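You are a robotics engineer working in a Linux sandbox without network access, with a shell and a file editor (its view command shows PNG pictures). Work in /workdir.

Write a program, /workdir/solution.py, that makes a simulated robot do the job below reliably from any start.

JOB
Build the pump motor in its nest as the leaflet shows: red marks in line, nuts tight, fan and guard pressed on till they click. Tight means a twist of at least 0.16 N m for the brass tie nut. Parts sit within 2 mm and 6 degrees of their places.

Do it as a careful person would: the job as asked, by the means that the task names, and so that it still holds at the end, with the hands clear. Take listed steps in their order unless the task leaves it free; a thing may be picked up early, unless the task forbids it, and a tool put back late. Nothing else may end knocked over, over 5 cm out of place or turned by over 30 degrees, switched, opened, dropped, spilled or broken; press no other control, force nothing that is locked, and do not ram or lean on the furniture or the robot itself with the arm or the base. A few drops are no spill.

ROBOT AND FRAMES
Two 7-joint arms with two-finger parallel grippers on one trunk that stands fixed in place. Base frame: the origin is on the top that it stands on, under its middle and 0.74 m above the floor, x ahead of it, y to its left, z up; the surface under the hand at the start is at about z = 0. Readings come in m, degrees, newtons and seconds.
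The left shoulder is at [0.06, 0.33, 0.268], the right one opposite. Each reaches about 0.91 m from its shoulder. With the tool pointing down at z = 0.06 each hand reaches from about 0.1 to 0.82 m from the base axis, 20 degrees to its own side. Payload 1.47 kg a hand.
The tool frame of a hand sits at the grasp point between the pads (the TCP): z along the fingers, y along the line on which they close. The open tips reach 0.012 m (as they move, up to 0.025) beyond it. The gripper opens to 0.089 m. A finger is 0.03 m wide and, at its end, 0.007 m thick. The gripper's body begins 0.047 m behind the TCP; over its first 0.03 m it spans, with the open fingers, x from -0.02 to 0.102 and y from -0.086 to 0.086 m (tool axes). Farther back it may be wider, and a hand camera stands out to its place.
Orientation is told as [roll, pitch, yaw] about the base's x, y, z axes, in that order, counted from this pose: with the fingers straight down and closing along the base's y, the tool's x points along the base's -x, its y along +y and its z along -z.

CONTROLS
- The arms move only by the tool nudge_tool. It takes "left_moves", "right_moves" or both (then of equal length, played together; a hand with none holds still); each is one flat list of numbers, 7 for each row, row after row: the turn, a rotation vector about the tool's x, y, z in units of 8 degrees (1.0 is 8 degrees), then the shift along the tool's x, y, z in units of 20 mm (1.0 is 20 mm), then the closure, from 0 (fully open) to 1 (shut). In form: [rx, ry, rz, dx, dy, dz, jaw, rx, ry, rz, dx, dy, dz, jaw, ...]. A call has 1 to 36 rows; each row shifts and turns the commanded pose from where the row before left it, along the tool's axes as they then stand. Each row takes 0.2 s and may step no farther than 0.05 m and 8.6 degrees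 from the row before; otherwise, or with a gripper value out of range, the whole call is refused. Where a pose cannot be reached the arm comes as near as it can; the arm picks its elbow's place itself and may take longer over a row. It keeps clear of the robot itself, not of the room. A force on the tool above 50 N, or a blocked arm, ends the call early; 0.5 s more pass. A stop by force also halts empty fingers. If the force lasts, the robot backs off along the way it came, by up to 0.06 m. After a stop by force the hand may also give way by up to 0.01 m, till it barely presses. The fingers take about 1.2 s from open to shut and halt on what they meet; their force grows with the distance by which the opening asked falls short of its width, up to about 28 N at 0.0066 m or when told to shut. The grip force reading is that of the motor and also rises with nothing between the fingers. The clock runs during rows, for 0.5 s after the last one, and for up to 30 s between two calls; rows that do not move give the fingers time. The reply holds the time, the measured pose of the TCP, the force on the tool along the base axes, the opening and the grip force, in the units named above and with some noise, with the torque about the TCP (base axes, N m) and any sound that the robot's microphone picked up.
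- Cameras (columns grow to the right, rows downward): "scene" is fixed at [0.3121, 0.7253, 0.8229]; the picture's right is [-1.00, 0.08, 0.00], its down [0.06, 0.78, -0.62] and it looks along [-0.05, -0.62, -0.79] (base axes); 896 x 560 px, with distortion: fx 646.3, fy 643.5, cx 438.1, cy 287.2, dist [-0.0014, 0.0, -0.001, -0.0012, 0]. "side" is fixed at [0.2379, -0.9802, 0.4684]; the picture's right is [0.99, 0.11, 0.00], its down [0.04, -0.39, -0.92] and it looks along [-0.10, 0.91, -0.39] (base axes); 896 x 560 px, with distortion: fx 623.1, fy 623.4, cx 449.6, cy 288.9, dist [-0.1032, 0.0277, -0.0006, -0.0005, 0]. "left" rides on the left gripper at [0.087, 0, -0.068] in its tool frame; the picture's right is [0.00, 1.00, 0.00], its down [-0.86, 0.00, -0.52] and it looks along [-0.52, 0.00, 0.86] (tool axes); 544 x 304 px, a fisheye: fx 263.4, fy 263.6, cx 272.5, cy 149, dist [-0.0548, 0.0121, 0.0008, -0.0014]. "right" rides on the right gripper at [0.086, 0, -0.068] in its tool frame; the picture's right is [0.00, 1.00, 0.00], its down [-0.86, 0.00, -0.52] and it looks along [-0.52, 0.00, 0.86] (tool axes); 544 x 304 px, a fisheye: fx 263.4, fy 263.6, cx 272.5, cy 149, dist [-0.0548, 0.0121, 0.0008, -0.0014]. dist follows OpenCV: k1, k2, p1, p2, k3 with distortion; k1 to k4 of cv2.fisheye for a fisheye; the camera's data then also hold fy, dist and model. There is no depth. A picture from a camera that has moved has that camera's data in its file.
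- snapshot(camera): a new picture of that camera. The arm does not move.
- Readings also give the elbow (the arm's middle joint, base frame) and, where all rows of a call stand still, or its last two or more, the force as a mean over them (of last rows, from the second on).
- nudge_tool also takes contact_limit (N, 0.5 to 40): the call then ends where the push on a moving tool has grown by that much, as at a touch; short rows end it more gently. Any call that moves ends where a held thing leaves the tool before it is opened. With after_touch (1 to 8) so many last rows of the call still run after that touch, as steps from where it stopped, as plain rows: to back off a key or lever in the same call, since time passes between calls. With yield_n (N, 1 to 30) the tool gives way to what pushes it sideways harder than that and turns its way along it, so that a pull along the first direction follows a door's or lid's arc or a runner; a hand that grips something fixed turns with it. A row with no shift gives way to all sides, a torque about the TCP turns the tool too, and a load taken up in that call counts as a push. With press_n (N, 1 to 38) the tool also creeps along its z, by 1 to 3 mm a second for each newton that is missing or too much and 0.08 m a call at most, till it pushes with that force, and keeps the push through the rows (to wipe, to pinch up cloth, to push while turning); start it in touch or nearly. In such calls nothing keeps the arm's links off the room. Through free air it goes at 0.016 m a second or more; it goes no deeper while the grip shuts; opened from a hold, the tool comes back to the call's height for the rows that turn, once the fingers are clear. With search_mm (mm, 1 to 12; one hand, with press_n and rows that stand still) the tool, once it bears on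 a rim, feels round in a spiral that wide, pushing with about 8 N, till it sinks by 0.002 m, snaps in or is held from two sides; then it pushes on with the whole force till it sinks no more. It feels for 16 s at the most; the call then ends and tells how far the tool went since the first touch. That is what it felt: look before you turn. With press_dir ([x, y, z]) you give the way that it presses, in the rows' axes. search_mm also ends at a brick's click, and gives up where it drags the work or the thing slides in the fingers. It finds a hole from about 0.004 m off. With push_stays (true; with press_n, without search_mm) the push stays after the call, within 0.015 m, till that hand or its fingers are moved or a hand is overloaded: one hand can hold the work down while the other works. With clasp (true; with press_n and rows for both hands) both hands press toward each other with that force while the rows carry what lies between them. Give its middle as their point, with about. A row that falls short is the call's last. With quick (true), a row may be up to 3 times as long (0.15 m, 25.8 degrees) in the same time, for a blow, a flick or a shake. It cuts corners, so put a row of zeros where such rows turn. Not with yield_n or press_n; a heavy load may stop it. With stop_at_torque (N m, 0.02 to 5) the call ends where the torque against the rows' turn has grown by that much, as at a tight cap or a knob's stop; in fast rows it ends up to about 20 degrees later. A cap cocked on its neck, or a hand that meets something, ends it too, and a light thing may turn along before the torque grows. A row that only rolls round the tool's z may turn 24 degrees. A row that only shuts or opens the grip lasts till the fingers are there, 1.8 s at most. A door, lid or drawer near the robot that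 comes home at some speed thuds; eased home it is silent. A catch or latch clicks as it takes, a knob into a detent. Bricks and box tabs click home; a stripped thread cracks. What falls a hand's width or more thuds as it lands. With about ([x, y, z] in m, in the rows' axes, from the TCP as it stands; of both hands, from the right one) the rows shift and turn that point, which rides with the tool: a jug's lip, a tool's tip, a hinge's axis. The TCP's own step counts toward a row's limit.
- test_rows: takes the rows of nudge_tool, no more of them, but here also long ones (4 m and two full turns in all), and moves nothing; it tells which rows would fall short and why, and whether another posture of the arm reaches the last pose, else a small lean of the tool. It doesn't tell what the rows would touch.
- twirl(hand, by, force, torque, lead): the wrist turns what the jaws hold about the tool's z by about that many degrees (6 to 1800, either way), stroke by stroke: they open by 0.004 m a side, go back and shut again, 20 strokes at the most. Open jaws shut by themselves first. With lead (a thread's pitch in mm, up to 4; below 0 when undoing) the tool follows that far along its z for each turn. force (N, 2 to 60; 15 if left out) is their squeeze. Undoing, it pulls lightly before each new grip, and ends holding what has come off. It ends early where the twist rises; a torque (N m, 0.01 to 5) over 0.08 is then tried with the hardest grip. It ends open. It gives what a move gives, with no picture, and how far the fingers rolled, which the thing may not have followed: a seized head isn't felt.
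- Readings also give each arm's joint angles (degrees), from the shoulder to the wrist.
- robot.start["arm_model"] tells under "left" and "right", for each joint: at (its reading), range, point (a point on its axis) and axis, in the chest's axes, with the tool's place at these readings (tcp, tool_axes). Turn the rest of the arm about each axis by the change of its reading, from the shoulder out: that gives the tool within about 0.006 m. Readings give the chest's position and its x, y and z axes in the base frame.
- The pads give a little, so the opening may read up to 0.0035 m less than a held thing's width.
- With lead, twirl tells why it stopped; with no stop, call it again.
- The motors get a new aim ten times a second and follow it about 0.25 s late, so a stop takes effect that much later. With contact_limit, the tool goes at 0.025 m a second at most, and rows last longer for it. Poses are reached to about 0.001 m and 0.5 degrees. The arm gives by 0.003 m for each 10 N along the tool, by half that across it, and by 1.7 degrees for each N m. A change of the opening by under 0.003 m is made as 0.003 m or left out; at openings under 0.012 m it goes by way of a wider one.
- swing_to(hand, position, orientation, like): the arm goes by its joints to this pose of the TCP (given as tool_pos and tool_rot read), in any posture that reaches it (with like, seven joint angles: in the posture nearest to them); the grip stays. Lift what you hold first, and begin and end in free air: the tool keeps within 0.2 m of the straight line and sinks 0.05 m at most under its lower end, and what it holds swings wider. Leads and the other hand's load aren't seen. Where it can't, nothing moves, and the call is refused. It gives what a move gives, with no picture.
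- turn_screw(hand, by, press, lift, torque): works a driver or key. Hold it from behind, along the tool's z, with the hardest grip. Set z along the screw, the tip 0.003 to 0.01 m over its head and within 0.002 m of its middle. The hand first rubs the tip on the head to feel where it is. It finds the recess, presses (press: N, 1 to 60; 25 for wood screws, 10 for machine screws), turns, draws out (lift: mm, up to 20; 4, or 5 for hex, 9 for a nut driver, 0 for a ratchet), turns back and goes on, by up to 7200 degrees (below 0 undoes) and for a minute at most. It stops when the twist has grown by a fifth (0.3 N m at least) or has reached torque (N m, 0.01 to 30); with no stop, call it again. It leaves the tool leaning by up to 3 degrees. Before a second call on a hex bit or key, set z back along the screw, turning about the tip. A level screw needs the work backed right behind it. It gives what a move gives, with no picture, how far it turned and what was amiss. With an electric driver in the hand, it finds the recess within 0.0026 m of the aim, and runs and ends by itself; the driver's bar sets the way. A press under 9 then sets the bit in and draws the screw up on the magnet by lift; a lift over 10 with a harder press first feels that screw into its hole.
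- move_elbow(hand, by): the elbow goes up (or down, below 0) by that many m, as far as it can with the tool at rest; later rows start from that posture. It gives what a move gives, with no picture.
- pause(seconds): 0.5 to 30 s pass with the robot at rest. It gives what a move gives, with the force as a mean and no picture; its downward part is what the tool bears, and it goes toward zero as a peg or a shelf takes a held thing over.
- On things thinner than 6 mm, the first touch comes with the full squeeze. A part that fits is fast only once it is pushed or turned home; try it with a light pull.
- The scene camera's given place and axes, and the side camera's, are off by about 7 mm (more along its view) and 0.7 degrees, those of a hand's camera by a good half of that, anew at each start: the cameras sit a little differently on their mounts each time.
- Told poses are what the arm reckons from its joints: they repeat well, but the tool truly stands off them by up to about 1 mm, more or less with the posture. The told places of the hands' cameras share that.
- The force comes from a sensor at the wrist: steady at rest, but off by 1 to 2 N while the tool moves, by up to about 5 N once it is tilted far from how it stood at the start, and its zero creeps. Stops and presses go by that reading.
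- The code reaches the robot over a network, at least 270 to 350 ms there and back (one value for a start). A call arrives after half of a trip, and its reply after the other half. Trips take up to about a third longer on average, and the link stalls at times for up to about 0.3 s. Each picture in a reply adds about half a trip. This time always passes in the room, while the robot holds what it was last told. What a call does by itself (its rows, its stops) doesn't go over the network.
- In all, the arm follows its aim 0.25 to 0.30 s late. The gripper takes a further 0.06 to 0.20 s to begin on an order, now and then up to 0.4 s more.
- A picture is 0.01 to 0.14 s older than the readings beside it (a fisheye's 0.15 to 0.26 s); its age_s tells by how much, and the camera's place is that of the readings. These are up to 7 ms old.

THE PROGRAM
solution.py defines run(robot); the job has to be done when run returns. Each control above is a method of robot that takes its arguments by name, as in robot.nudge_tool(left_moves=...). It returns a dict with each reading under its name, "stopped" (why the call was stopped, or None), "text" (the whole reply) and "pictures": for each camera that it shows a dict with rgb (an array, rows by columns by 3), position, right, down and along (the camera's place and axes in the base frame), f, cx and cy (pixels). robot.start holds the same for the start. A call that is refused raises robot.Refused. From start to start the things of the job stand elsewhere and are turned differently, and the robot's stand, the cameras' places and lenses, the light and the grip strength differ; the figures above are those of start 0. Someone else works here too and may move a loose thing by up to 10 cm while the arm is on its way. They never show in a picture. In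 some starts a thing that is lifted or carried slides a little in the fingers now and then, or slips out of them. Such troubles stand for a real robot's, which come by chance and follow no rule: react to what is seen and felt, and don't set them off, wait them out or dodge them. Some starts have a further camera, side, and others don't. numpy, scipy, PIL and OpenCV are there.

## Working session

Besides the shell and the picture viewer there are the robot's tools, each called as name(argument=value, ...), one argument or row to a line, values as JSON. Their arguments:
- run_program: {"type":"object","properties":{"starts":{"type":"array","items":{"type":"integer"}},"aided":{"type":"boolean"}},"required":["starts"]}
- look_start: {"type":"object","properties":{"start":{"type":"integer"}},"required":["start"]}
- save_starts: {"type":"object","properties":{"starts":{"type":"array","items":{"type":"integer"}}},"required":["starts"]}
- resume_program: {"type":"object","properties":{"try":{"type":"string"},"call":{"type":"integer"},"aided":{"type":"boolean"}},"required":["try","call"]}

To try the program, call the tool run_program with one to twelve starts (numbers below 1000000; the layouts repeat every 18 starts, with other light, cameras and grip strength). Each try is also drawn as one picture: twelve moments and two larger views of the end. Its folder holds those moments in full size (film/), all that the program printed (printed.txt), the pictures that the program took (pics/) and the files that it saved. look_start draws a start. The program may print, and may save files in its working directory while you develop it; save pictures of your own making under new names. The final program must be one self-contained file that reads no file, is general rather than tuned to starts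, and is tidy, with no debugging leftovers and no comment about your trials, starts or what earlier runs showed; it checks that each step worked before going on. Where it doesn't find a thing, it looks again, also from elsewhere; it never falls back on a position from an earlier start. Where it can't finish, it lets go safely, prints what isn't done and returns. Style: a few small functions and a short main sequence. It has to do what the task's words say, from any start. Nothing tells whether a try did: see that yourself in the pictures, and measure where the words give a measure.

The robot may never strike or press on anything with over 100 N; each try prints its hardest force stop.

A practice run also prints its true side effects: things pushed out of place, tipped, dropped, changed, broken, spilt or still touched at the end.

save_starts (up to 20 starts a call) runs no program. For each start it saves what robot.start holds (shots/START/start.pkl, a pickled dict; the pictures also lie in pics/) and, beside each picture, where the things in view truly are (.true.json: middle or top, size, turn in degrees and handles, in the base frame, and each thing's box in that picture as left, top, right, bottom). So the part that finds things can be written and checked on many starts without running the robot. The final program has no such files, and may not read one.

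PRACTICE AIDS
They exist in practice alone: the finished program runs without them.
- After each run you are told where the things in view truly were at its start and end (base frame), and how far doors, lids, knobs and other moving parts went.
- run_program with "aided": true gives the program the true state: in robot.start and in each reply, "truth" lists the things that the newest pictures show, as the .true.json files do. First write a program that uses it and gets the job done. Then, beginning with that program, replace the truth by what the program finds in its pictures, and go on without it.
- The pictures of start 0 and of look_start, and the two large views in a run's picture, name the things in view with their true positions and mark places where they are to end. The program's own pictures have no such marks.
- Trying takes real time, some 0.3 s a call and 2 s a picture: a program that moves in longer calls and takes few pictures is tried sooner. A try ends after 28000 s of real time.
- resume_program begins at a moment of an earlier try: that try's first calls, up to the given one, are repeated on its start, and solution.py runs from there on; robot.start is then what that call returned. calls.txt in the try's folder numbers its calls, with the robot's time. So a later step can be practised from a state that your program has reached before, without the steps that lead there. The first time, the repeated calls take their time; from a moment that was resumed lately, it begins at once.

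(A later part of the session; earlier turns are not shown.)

View /workdir/v/a.png

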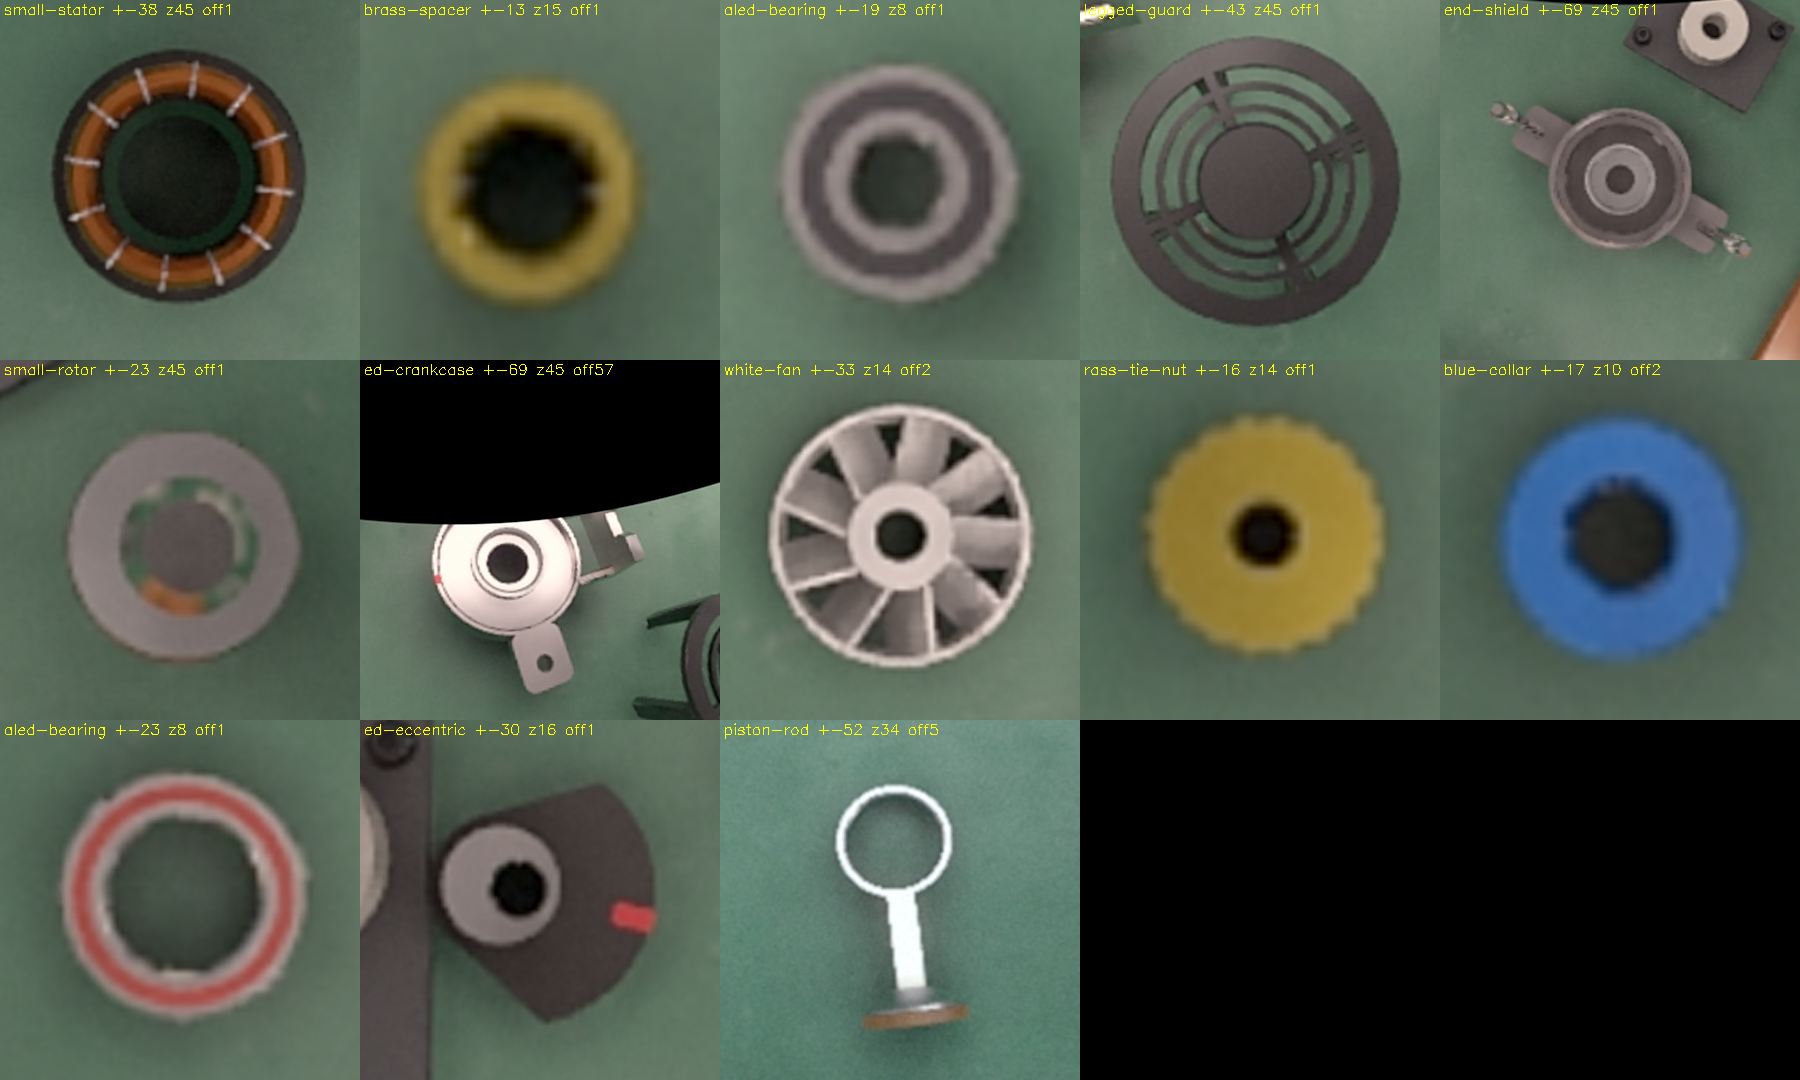

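```bash
cd /workdir; ls; ls src runs | head -80; wc -l src/*.py; cat src/p0_head.py src/p1_view.py src/p2_fit.py
```

```text
__pycache__
build.sh
dev.py
devfit.py
devlib.py
ds.py
fake.py
lay.py
mkcal.py
pics
prog.py
runs
shots
show.py
solution.py
src
start0
t_cal.py
t_nest.py
v
xl.py
runs:
002_start2
003_start0
004_start0
004_start9
005_start0
006_start12
006_start14
006_start15
006_start7
006_start8
006_start9
007_start17
007_start6
007_start7
007_start8
008_start6
009_start0
009_start1
010_start18
010_start20
010_start22
010_start25
010_start29
010_start31
010_start32
010_start33
010_start34

src:
p0_head.py
p1_view.py
p2_fit.py
p3_arm.py
p4_cell.py
   71 src/p0_head.py
   88 src/p1_view.py
  117 src/p2_fit.py
  155 src/p3_arm.py
  176 src/p4_cell.py
  607 total
"""Builds the pump motor in its nest, part by part, as the leaflet shows."""
import itertools
from dataclasses import dataclass, field

import cv2
import numpy as np
from scipy.spatial.transform import Rotation

MM = 0.001
UP = np.array([0.0, 0.0, 1.0])


class Trouble(Exception):
    """A step that could not be done."""


# ---------------------------------------------------------------- geometry

def turn(axis, degrees):
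    """The rotation by so many degrees about a unit axis."""
    return cv2.Rodrigues(np.radians(degrees) * np.asarray(axis, float))[0]


def wrap(degrees, period=360.0):
    return (degrees + period / 2) % period - period / 2


def direction(degrees):
    return np.array([np.cos(np.radians(degrees)), np.sin(np.radians(degrees)), 0.0])


def bearing(vector):
    return float(np.degrees(np.arctan2(vector[1], vector[0])))


def apart(a, b):
    """The distance of two points as seen from above."""
    return float(np.hypot(a[0] - b[0], a[1] - b[1]))


def frame(position=(0, 0, 0), axes=np.eye(3)):
    pose = np.eye(4)
    pose[:3, :3], pose[:3, 3] = axes, position
    return pose


def upright(position, yaw=0.0):
    return frame(position, turn(UP, yaw))


def shifted(pose, shift):
    return frame(pose[:3, 3] + shift, pose[:3, :3])


def carry(pose, points):
    """Points of a frame, told in the frame that the pose is given in."""
    return np.asarray(points, float) @ pose[:3, :3].T + pose[:3, 3]


def yaw_of(pose):
    return bearing(pose[:3, 0])


def tilt_of(pose):
    return float(np.degrees(np.arccos(np.clip(pose[2, 2], -1, 1))))


def tool_pose(position, heading, pitch=0.0):
    """Fingers down, the camera toward the heading, the fingers pitched toward the camera."""
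    return frame(position, turn(UP, heading) @ turn([0, 1, 0], -pitch) @ np.diag([1.0, -1.0, -1.0]))


# ---------------------------------------------------------------- pictures

class View:
    """A picture with its lens and place. `fix` corrects the told place of the camera."""

    def __init__(self, picture, fix=np.eye(4), tool=None, gap=None):
        self.picture, self.tool = picture, tool
        self.rgb = np.asarray(picture["rgb"], np.float32)
        axes = np.array([picture["right"], picture["down"], picture["along"]], float).T
        self.told = frame(picture["position"], Rotation.from_matrix(axes).as_matrix())
        self.pose = self.told @ fix
        self.usable = np.zeros(self.rgb.shape[:2], np.float32)
        self.usable[2:-2, 2:-2] = 1
        smooth = cv2.GaussianBlur(self.rgb, (0, 0), 0.6)
        self.slopes = [cv2.Scharr(smooth, -1, *order) / 32 for order in ((1, 0), (0, 1))]
        if tool is not None:
            rows, columns = np.indices(self.usable.shape)
            self.usable[np.hypot(columns - picture["cx"], rows - picture["cy"]) > picture["f"]] = 0
            for corners in finger_boxes(gap):
                outline = cv2.convexHull(self.pixels(carry(tool, corners)).astype(np.int32))
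                cv2.fillConvexPoly(self.usable, outline, 0)
                cv2.polylines(self.usable, [outline], True, 0, 5)

    @property
    def eye(self):
        return self.pose[:3, 3]

    def pixels(self, points, pose=None):
        pose = self.pose if pose is None else pose
        x, y, z = np.moveaxis((points - pose[:3, 3]) @ pose[:3, :3], -1, 0)
        lens, k = self.picture, self.picture["dist"]
        off = np.hypot(x, y) + 1e-12
        angle = np.arctan2(off, z)
        if lens["model"] == "fisheye":
            t = np.minimum(angle, 1.5)
            scale = t * np.polyval([*k[3::-1], 1], t * t) / off
            x, y = x * scale, y * scale
        else:
            scale = np.tan(np.minimum(angle, 0.85)) / off
            x, y = x * scale, y * scale
            r2 = x * x + y * y
            gain = 1 + r2 * (k[0] + r2 * (k[1] + r2 * k[4]))
            x, y = (x * gain + 2 * k[2] * x * y + k[3] * (r2 + 2 * x * x),
                    y * gain + 2 * k[3] * x * y + k[2] * (r2 + 2 * y * y))
        return np.stack([lens["f"] * x + lens["cx"], lens["fy"] * y + lens["cy"]], -1)


def sample(image, pixels, how=cv2.INTER_LINEAR):
    """The image's values at pixel places of any shape; zero outside it."""
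    flat = pixels.reshape(-1, 2).astype(np.float32)
    padded = np.concatenate([flat, np.zeros((-len(flat) % 256, 2), np.float32)]).reshape(-1, 256, 2)
    values = cv2.remap(image, padded, None, how).reshape(-1, *image.shape[2:])
    return values[:len(flat)].reshape(*pixels.shape[:-1], *image.shape[2:])


def grid(middle, half, step):
    """Points of a level square, indexed by x and then y."""
    steps = np.arange(-round(half / step), round(half / step) + 1) * step
    x, y = np.meshgrid(steps, steps, indexing="ij")
    return np.asarray(middle) + np.stack([x, y, 0 * x], -1)


def redness(rgb):
    """Above zero on the orange nest, below it on the green bench."""
    return (rgb[..., 0] - rgb[..., 1]) / (rgb[..., 0] + rgb[..., 1] + 20)


def spot_nest(views):
    """The nest's rough pose, with x toward the wall, or None."""
    step = 5 * MM
    points = grid([0.3, 0, 8 * MM], 0.55, step)
    layers = []
    for view in views:
        pixels = view.pixels(points)
        layers.append(np.clip(sample(redness(view.rgb) * view.usable, pixels) / 0.1, -1, 1))
    best = (0.0, None)
    for yaw in range(-88, 90, 4):
        x, y, _ = np.moveaxis(np.abs(grid([0, 0, 0], 0.11, step) @ turn(UP, yaw)), -1, 0)
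        beyond = np.maximum(x - 65 * MM, y - 52 * MM)
        inside, around = (beyond < 0) & (np.hypot(x, y) > 40 * MM), (beyond > 0) & (beyond < 18 * MM)
        kernel = (inside / inside.sum() - around / around.sum()).astype(np.float32) / 2
        score = sum(np.maximum(cv2.filter2D(layer, -1, kernel), 0) ** 3 for layer in layers)
        peak = np.unravel_index(score.argmax(), score.shape)
        if score[peak] > best[0]:
            best = (score[peak], upright(points[peak] * [1, 1, 0], yaw))
    return best


# ---------------------------------------------------------------- fitting outlines to pictures

# An outline is rows of: x, y, z of a point on a top edge, and x, y of the way that its wall faces.

def rim(radius, z, middle=(0, 0), inner=False, span=(0, 360)):
    """The top edge of a round wall; sizes in mm."""
    count = int(np.ceil((span[1] - span[0]) / 360 * np.clip(3 * radius, 12, 60)))
    out = np.array([direction(span[0] + (span[1] - span[0]) * (i + 0.5) / count)[:2] for i in range(count)])
    return np.column_stack([(middle + radius * out) * MM, np.full(count, z * MM), -out if inner else out])


def edge(start, end, z):
    """The top edge of a straight wall that faces to the right of its run; sizes in mm."""
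    run = np.subtract(end, start)
    count = int(np.ceil(np.hypot(*run) / 2.5))
    points = start + run * (np.arange(count)[:, None] + 0.5) / count
    return np.column_stack([points * MM, np.full(count, z * MM), np.tile([run[1], -run[0]] / np.hypot(*run), (count, 1))])


def mirrored(*outlines, signs=((1, 1), (1, -1))):
    outline = np.concatenate(outlines)
    return np.concatenate([outline * [x, y, 1, x, y] for x, y in signs])


ALL_ROUND = ((1, 1), (1, -1), (-1, 1), (-1, -1))


def edge_strength(view, pixels, normals):
    """How sharply the colour changes along the normals."""
    across = sum(sample(slope, pixels) * normals[..., i:i + 1] for i, slope in enumerate(view.slopes))
    return np.sqrt(np.mean(across ** 2, -1)) * (sample(view.usable, pixels) > 0.99)


def project_outline(view, camera, pose, outline):
    """The pixels of an outline's points and the picture's directions across it."""
    points = carry(pose, outline[:, :3])
    tangents = np.cross(UP, np.c_[outline[:, 3:], 0 * outline[:, 0]]) @ pose[:3, :3].T
    pixels = view.pixels(points, camera)
    along = view.pixels(points + 0.2 * MM * tangents, camera) - pixels
    return pixels, along[:, ::-1] * [1, -1] / (np.linalg.norm(along, axis=1, keepdims=True) + 1e-9)


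def nearest_edges(view, pixels, normals, reach):
    """How far along its normal each pixel is from a strong edge, and how much that edge counts."""
    steps = np.arange(-np.ceil(2 * reach) - 1, np.ceil(2 * reach) + 2) / 2
    strength = edge_strength(view, pixels[:, None] + steps[:, None] * normals[:, None], normals[:, None])
    before, here, after = strength[:, :-2], strength[:, 1:-1], strength[:, 2:]
    peaks = (here >= before) & (here > after) & (before > 0) & (after > 0)
    worth = peaks * here ** 2 / (here ** 2 + 16) * np.exp(-(steps[1:-1] / reach) ** 2)
    best = np.arange(len(pixels)), worth.argmax(1)
    between = (after - before)[best] / (2 * np.maximum((2 * here - before - after)[best], 1e-6))
    return steps[1:-1][best[1]] + np.clip(between, -1, 1) / 2, worth[best]


def fit_outline(views, outline, placing, spreads, reaches):
    """The values that lay an outline best on the edges in the views, and the share of it that lies on one.

    placing(values, view) gives the camera's and the part's pose; spreads tell how far from zero the values may be."""
    spreads = np.array(spreads, float)
    values = np.zeros(len(spreads))
    for reach in reaches:
        normal, pull, support, seen = np.diag(0.25 / spreads ** 2), -0.25 * values / spreads ** 2, 0, 0
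        for view in views:
            pixels, normals = project_outline(view, *placing(values, view), outline)
            misses, weights = nearest_edges(view, pixels, normals, reach)
            slopes = []
            for nudge in np.diag(spreads * 0.01):
                camera, pose = placing(values + nudge, view)
                slopes.append(np.sum((view.pixels(carry(pose, outline[:, :3]), camera) - pixels) * normals, 1))
            slopes = np.array(slopes) / (spreads[:, None] * 0.01)
            support += np.sum(weights * (np.abs(misses) < 0.8))
            seen += np.sum(sample(view.usable, pixels))
            weights /= 1 + (2.5 * misses / reach) ** 2
            normal, pull = normal + slopes * weights @ slopes.T, pull + slopes @ (weights * misses)
        values = values + np.linalg.solve(normal, pull)
    return values, support / max(seen, len(outline) / 2)


def small_motion(values):
    """A pose from a shift (m) and a rotation vector (degrees)."""
    return frame(values[:3], turn(values[3:6], 1))


def scan_outline(view, outline, pose, half, step, turns):
    """The pose near a given one, shifted and turned on the bench, at which most of an outline lies on edges."""
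    shifts = grid([0, 0, 0], half, step).reshape(-1, 3)
    best = (-1.0, pose)
    for degrees in turns:
        turned = pose @ upright([0, 0, 0], degrees)
        _, normals = project_outline(view, view.pose, turned, outline)
        strength = edge_strength(view, view.pixels(carry(turned, outline[:, :3]) + shifts[:, None]), normals)
        scores = np.mean(strength / (strength + 5), 1)
        if scores.max() > best[0]:
            best = (scores.max(), shifted(turned, shifts[scores.argmax()]))
    return best[1]


PLATE = mirrored(edge((67.35, 0), (67.35, 50), 10), edge((63, 54.55), (0, 54.55), 10), signs=ALL_ROUND)
NEST = np.concatenate([PLATE, mirrored(
    rim(40, 18, span=(27, 90)), rim(33.3, 18, inner=True, span=(27, 90)), rim(31.5, 10, inner=True, span=(27, 90)),
    rim(4.5, 11, middle=(58, 45)), signs=ALL_ROUND)])


def calibrate(views, nest):
    """From views of the nest: the correction of a hand camera's place, the nest's pose, and the fit's worth."""
    fix, found = np.eye(4), [scan_outline(view, NEST, nest, 20 * MM, 2 * MM, range(-8, 9, 2)) for view in views]
    nest = upright(np.median([pose[:3, 3] for pose in found], 0), np.median([yaw_of(pose) for pose in found]))

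    def placing(values, view):
        return view.told @ fix @ small_motion(values), nest @ upright([*values[6:8], 0], values[8])

    for outline, reaches in ((PLATE, (14, 10, 8, 6, 4, 3)), (NEST, (3, 2, 1.5, 1, 1, 1))):
        values, worth = fit_outline(views, outline, placing, [5 * MM] * 3 + [0.6] * 3 + [5 * MM] * 2 + [2], reaches)
        fix, nest = fix @ small_motion(values), placing(values, views[0])[1]
    return fix, nest, worth
```

```bash
cd /workdir; cat src/p3_arm.py src/p4_cell.py
```

```text
# ---------------------------------------------------------------- hand and arm

WIDEST = 0.089
CAMERA = np.array([0.087, 0.0, -0.068])
TOLD_ZERO = np.diag([-1.0, 1.0, -1.0])


def tip_reach(gap):
    """How far the fingertips stand beyond the TCP at an opening; they swing on 57 mm links."""
    return 0.0253 - 0.057 + np.sqrt(0.057 ** 2 - (gap / 2 - 0.0085) ** 2)


def finger_boxes(gap):
    """The corners of boxes round the pads and the links behind them, in the tool frame."""
    tip, half = tip_reach(gap), gap / 2
    boxes = [((-15.5, 15.5), (0, 7.5), (-40, 0.5)), ((-10, 10), (0, 14), (-45, -9)), ((-10, 10), (0, 45), (-70, -42))]
    return [np.array([(x * MM, side * (half + y * MM), tip + z * MM) for x, y, z in itertools.product(*box)])
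            for side in (1, -1) for box in boxes]


def hand_balls(gap):
    """Balls (x, y, z, radius) that fill out the hand, in the tool frame."""
    finger = [(x, 3.5, z, 4) for x in (-11.5, -4, 4, 11.5) for z in (-4, -14, -28)]
    finger += [(0, 7, -16, 7), (0, 7, -30, 9), (0, 18, -48, 12), (0, 36, -66, 13)]
    body = [(0, y, -70, 26) for y in (-27, 0, 27)] + [(0, y, -120, 37) for y in (-18, 18)]
    body += [(0, 0, -170, 42), (0, 0, -230, 48), (58, 0, -102, 12), (89, 0, -81, 20)]
    finger = np.array(finger) * MM + [0, gap / 2, tip_reach(gap), 0]
    return np.concatenate([finger, finger * [1, -1, 1, 1], np.array(body) * MM])


def moved_balls(pose, balls):
    return np.column_stack([carry(pose, balls[:, :3]), balls[:, 3]])


class Arm:
    """One arm: its readings, its kinematics and its plain moves."""

    def __init__(self, cell, name):
        self.cell, self.name = cell, name
        start = cell.robot.start
        model = start["arm_model"][name]
        chest = frame(start["chest position"], np.array(start["chest axes"]).T)
        self.at, self.limits = np.array(model["at"]), np.array(model["range"])
        self.points, self.axes = carry(chest, model["point"]), np.array(model["axis"]) @ chest[:3, :3].T
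        self.tool = chest @ frame(model["tcp"], np.array(model["tool_axes"]).T)
        self.shoulder = self.points[0]
        self.side = np.sign(self.shoulder[1])
        self.asked_gap = WIDEST
        self.fix = np.eye(4)
        self.load = np.zeros((0, 4))
        self.parked = False

    def read(self, what):
        return self.cell.reading[f"{self.name}_{what}"]

    @property
    def pose(self):
        turned = Rotation.from_euler("xyz", self.read("tool_rot"), degrees=True)
        return frame(self.read("tool_pos"), turned.as_matrix() @ TOLD_ZERO)

    @property
    def joints(self):
        return np.array(self.read("joint angles"))

    @property
    def gap(self):
        return self.read("finger_gap")

    def chain(self, joints):
        """The tool's pose, and each joint's point and axis, at these joint angles."""
        moved, points, axes = np.eye(4), [], []
        for point, axis, change in zip(self.points, self.axes, joints - self.at):
            points.append(carry(moved, point))
            axes.append(moved[:3, :3] @ axis)
            turned = turn(axis, change)
            moved = moved @ frame(point - turned @ point, turned)
        return moved @ self.tool, np.array(points), np.array(axes)

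    def solve(self, pose, joints):
        """Joint angles for a pose, from a first guess whose third joint stays; or None."""
        free = [0, 1, 3, 4, 5, 6]
        for _ in range(20):
            tool, points, axes = self.chain(joints)
            miss = np.r_[pose[:3, 3] - tool[:3, 3], 0.3 * cv2.Rodrigues(pose[:3, :3] @ tool[:3, :3].T)[0][:, 0]]
            if np.linalg.norm(miss) < 0.3 * MM:
                return wrap(joints - self.limits.mean(1)) + self.limits.mean(1)
            slopes = np.c_[np.cross(axes, tool[:3, 3] - points), 0.3 * axes][free]
            step = np.degrees(np.linalg.solve(slopes @ slopes.T + 1e-5 * np.eye(6), slopes @ miss))
            joints[free] += step * min(1.0, 25 / np.abs(step).max())
        return None

    def posture(self, pose):
        """Joint angles for a pose, well within their ranges and with the elbow high; or None."""
        if np.linalg.norm(carry(pose, [0, 0, -0.247]) - self.shoulder) > 0.71:
            return None
        toward, sense = bearing(pose[:3, 3] - self.shoulder), np.sign(self.axes[0, 2])
        roll = sense * wrap(toward - yaw_of(pose))
        for swivel in (0, 25, -25):
            joints = self.solve(pose, np.array([sense * toward - swivel, 0, swivel, 120, 0, 60, roll]))
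            if joints is not None:
                spare = np.minimum(joints - self.limits[:, 0], self.limits[:, 1] - joints)
                if np.all(spare > [5, 5, 5, 3, 85, 5, 10]) and joints[1] > -68 and joints[3] > 42:
                    return joints
        return None

    def balls(self, joints, gap, load):
        """Balls that fill out the hand with its load, and balls for the links."""
        tool, points, _ = self.chain(joints)
        shoulder, elbow, wrist = points[1], points[3], points[5]
        links = [(*(a + t * (b - a)), 0.065) for a, b in ((shoulder, elbow), (elbow, wrist)) for t in (0.33, 0.66, 1)]
        return moved_balls(tool, np.concatenate([hand_balls(gap), load])), np.array(links)

    def swing(self, pose, joints):
        told = Rotation.from_matrix(pose[:3, :3] @ TOLD_ZERO).as_euler("xyz", degrees=True)
        self.parked = False
        return self.cell.call("swing_to", hand=self.name, position=pose[:3, 3].tolist(),
                              orientation=told.tolist(), like=joints.tolist())

    def rows(self, pose, step=0.04):
        """Rows for a straight move from where the tool is."""
        start = self.pose
        shift = pose[:3, 3] - start[:3, 3]
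        spin = np.degrees(cv2.Rodrigues(start[:3, :3].T @ pose[:3, :3])[0][:, 0])
        count = int(np.clip(np.ceil(np.linalg.norm(shift) / step), max(1, np.ceil(np.linalg.norm(spin) / 8)), 30))
        rows, axes = [], start[:3, :3]
        for _ in range(count):
            rows += [*(spin / count / 8), *(axes.T @ shift / count / 0.02), self.closure]
            axes = axes @ turn(spin / count, 1)
        return [float(value) for value in rows]

    @property
    def closure(self):
        return float(np.clip(1 - self.asked_gap / WIDEST, 0, 1))

    def still(self, count):
        return [0.0, 0.0, 0.0, 0.0, 0.0, 0.0, self.closure] * count

    def nudge(self, rows, **options):
        return self.cell.call("nudge_tool", **{f"{self.name}_moves": rows}, **options)

    def move(self, pose, step=0.04, rest=0, **options):
        return self.nudge(self.rows(pose, step) + self.still(rest), **options)

    def rise(self, height, step=0.04, **options):
        return self.move(shifted(self.pose, height * UP), step, **options)

    def open_to(self, gap):
        self.asked_gap = min(gap, WIDEST)
        return self.nudge(self.still(3))

    def look(self):
        picture = self.cell.robot.snapshot(camera=self.name)["pictures"][self.name]
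        return View(picture, self.fix, self.pose, self.gap)


# ---------------------------------------------------------------- the work cell

# Obstacles are upright cylinders: x, y, radius, bottom, top.
MAST = np.array([(0, 0, 0.049, 0, 0.085)]
                + [(x, 0, 0.031, 0.083, 0.112) for x in np.linspace(-0.085, 0.05, 6)]
                + [(0.01 - 0.18 * z, 0, 0.025, z - 0.03, z + 0.03) for z in np.arange(0.14, 0.8, 0.06)])
ARM_FOOT = np.array([(0, 0, 0.065, 0, 0.015), (0, 0, 0.05, 0, 0.2), (0, 0, 0.07, 0.2, 0.33), (-0.06, 0, 0.025, 0, 0.07)])
LEAFLET = np.array([0.193, 0.42, 0.265])
WALL_BEHIND_NEST = 0.46
LOOK_HEIGHT, LOOK_PITCH = 0.18, 20
SURVEY_HEIGHT, SURVEY_PITCH = 0.39, 28


def distance_to(balls, cylinders):
    """The room that is left between each ball and its nearest cylinder."""
    if not len(cylinders):
        return np.ones(len(balls))
    aside = np.linalg.norm(balls[:, None, :2] - cylinders[:, :2], axis=2) - cylinders[:, 2]
    above = np.maximum(balls[:, 2:3] - cylinders[:, 4], cylinders[:, 3] - balls[:, 2:3])
    room = np.where((aside > 0) & (above > 0), np.hypot(aside, above), np.maximum(aside, above))
    return room.min(1) - balls[:, 3]


class Cell:
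    """The robot and what it knows of the bench."""

    def __init__(self, robot):
        self.robot, self.reading = robot, robot.start
        self.arms = [Arm(self, name) for name in ("left", "right")]
        self.nest = self.leaflet = None
        self.things = []

    def call(self, control, **arguments):
        self.reading = getattr(self.robot, control)(**arguments)
        return self.reading

    def other(self, arm):
        return self.arms[arm is self.arms[0]]

    def obstacles(self, arm, without=None, parked=False):
        """Cylinders for the robot's body, the other arm, and the things on the bench."""
        other = self.other(arm)
        hand, links = other.balls(self.parking(other)[1] if parked else other.joints, other.asked_gap, other.load)
        balls = np.concatenate([hand[hand[:, 3] > 0.005], links])
        solids = [MAST, np.column_stack([balls[:, [0, 1, 3]], balls[:, 2] - balls[:, 3], balls[:, 2] + balls[:, 3]])]
        solids += [ARM_FOOT + [*each.shoulder[:2], 0, 0, 0] for each in self.arms]
        return np.concatenate(solids + [thing.cylinders() for thing in self.things if thing is not without])

    def room_at_wall(self, balls):
        """The room that is left to the wall and to the leaflet before it."""
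        if self.nest is None:
            return 1.0
        room = WALL_BEHIND_NEST - carry(np.linalg.inv(self.nest), balls[:, :3])[:, 0]
        if self.leaflet is not None:
            x, y, z = carry(np.linalg.inv(self.leaflet), balls[:, :3]).T
            deep, wide, high = LEAFLET
            slope = (z * deep - (x + deep / 2) * high) / np.hypot(deep, high)
            room = np.minimum(room, np.max([slope, np.abs(y) - wide / 2, z - high, np.abs(x) - deep / 2], 0) - 0.012)
        return float(np.min(room - balls[:, 3]))

    def room(self, arm, joints, obstacles, gap=None, load=None):
        """The least room that an arm has in a posture."""
        hand, links = arm.balls(joints, arm.asked_gap if gap is None else gap, arm.load if load is None else load)
        body = hand[hand[:, 3] > 0.01]
        return min(distance_to(hand, obstacles).min(), distance_to(links[3:], obstacles).min(),
                   self.room_at_wall(np.concatenate([hand, links])), np.min(body[:, 2] - body[:, 3]))

    def route(self, arm, pose, joints):
        """Postures that lead an arm to a pose by free ways: straight, over the top, or round about."""
        obstacles = self.obstacles(arm)
        at_ends = min(self.room(arm, end, obstacles) for end in (arm.joints, joints)) - 0.004

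        def free(stops, margin):
            return all(self.room(arm, between, obstacles) > min(margin, at_ends) for a, b in itertools.pairwise(stops)
                       for between in np.linspace(a, b, 3 + int(np.abs(b - a) @ [0.3, 0.3, 0.2, 0.2, 0.1, 0.1, 0.1]))[1:])

        for height in (0, 0.2, 0.26, 0.33):
            stops = [arm.posture(shifted(end, (height - end[2, 3]) * UP)) for end in (arm.pose, pose) if end[2, 3] < height]
            stops = [arm.joints] + [stop for stop in stops if stop is not None] + [joints]
            if free(stops, 0.025):
                return stops
        trees, dice = ([[arm.joints]], [[joints]]), np.random.default_rng(0)
        for attempt in range(240):
            toward = dice.choice([arm.joints[0], joints[0]]) * np.sign(arm.axes[0, 2]) + dice.normal(0, 10 + attempt / 4)
            place = arm.shoulder * [1, 1, 0] + dice.uniform(0.15, 0.45) * direction(toward) + dice.uniform(0.2, 0.46) * UP
            stop = arm.posture(tool_pose(place, toward + dice.uniform(-160, 160)))
            margin = 0.025 if attempt < 60 else 0.01
            if stop is None or self.room(arm, stop, obstacles) < margin:
                continue
            joined = []
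            for tree in trees:
                nearest = sorted(tree, key=lambda way: np.abs(way[-1] - stop).sum() + 40 * len(way))[:2]
                way = next((way for way in nearest if free([way[-1], stop], margin)), None)
                if way is not None:
                    tree.append(way + [stop])
                    joined.append(way)
            if len(joined) == 2:
                return joined[0] + [stop] + joined[1][::-1]
        return None

    def travel(self, arm, pose, joints):
        """Swings an arm to a pose. Tells whether it got there."""
        stops = self.route(arm, pose, joints)
        if stops is None:
            return False
        try:
            for a, b in itertools.pairwise(stops):
                for stop in np.linspace(a, b, 2 + int(abs(b[0] - a[0]) / 80))[1:]:
                    arm.swing(pose if np.allclose(stop, joints) else arm.chain(stop)[0], stop)
        except self.robot.Refused:
            return False
        return np.linalg.norm(arm.pose[:3, 3] - pose[:3, 3]) < 5 * MM

    def parking(self, arm):
        """A pose and posture at the arm's own side, out of the other's way and off the wall."""
        best = None
        for toward, radius, twist in itertools.product((70, 90, 50, 110, 30), (0.3, 0.24), (0, 90, -90)):
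            position = arm.shoulder * [1, 1, 0] + radius * direction(arm.side * toward) + 0.36 * UP
            pose = tool_pose(position, arm.side * toward + twist)
            joints = arm.posture(pose)
            room = self.room_at_wall(np.concatenate(arm.balls(joints, WIDEST, arm.load)))
            if best is None or room > best[2]:
                best = (pose, joints, room)
            if room > 0.04:
                break
        return best[:2]

    def park(self, arm):
        if not arm.parked:
            arm.parked = self.travel(arm, *self.parking(arm))

    def goto(self, arm, pose, joints):
        self.park(self.other(arm))
        return self.travel(arm, pose, joints)

    def lookouts(self, target, height, pitch, arms, headings, places):
        """Poses from which a hand camera sees a point, as (cost, arm, pose), cheapest first."""
        options = []
        for arm, heading, (aside, toward, higher) in itertools.product(arms, headings, places):
            eye = np.r_[target[:2], height + higher] + aside * direction(toward)
            ahead = (target - eye) @ direction(heading)
            pose = tool_pose([0, 0, 0], heading, pitch + np.degrees(np.arctan2(ahead, eye[2] - target[2])))
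            pose = shifted(pose, eye - carry(pose, CAMERA))
            roll = abs(wrap(heading - bearing(target - arm.shoulder)))
            cost = 10 * aside + 8 * higher + 0.3 * arm.parked + roll / 500 + abs(apart(target, arm.shoulder) - 0.38) / 2
            options.append((cost, arm, pose))
        return sorted(options, key=lambda option: option[0])

    def look_at(self, target, height=LOOK_HEIGHT, pitch=LOOK_PITCH, arms=None, headings=range(0, 360, 30), places=None):
        """A picture of a point from as straight above as can be, or None."""
        if places is None:
            places = [(0, 0, higher) for higher in (0, 0.04, 0.1)]
            places += itertools.product((0.05, 0.1, 0.16), range(0, 360, 45), (0, 0.06))
        solids = {arm: self.obstacles(arm, parked=True) for arm in self.arms}
        failures = 0
        for _, arm, pose in self.lookouts(target, height, pitch, arms or self.arms, headings, places):
            sight = np.linspace(carry(pose, CAMERA), target, 16)[:-2]
            sight = np.column_stack([sight, np.full(len(sight), 0.008)])[sight[:, 2] > 0.08]
            hand = moved_balls(pose, hand_balls(WIDEST))
            if min(distance_to(hand, solids[arm]).min(), self.room_at_wall(hand)) < 0.012:
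                continue
            if distance_to(sight, MAST).min() < 0:
                continue
            joints = arm.posture(pose)
            if joints is None or self.room(arm, joints, solids[arm], WIDEST) < 0.012:
                continue
            if self.goto(arm, pose, joints):
                if arm.asked_gap < WIDEST:
                    arm.open_to(WIDEST)
                return arm, arm.look()
            failures += 1
            if failures == 8:
                break
        return None, None
```

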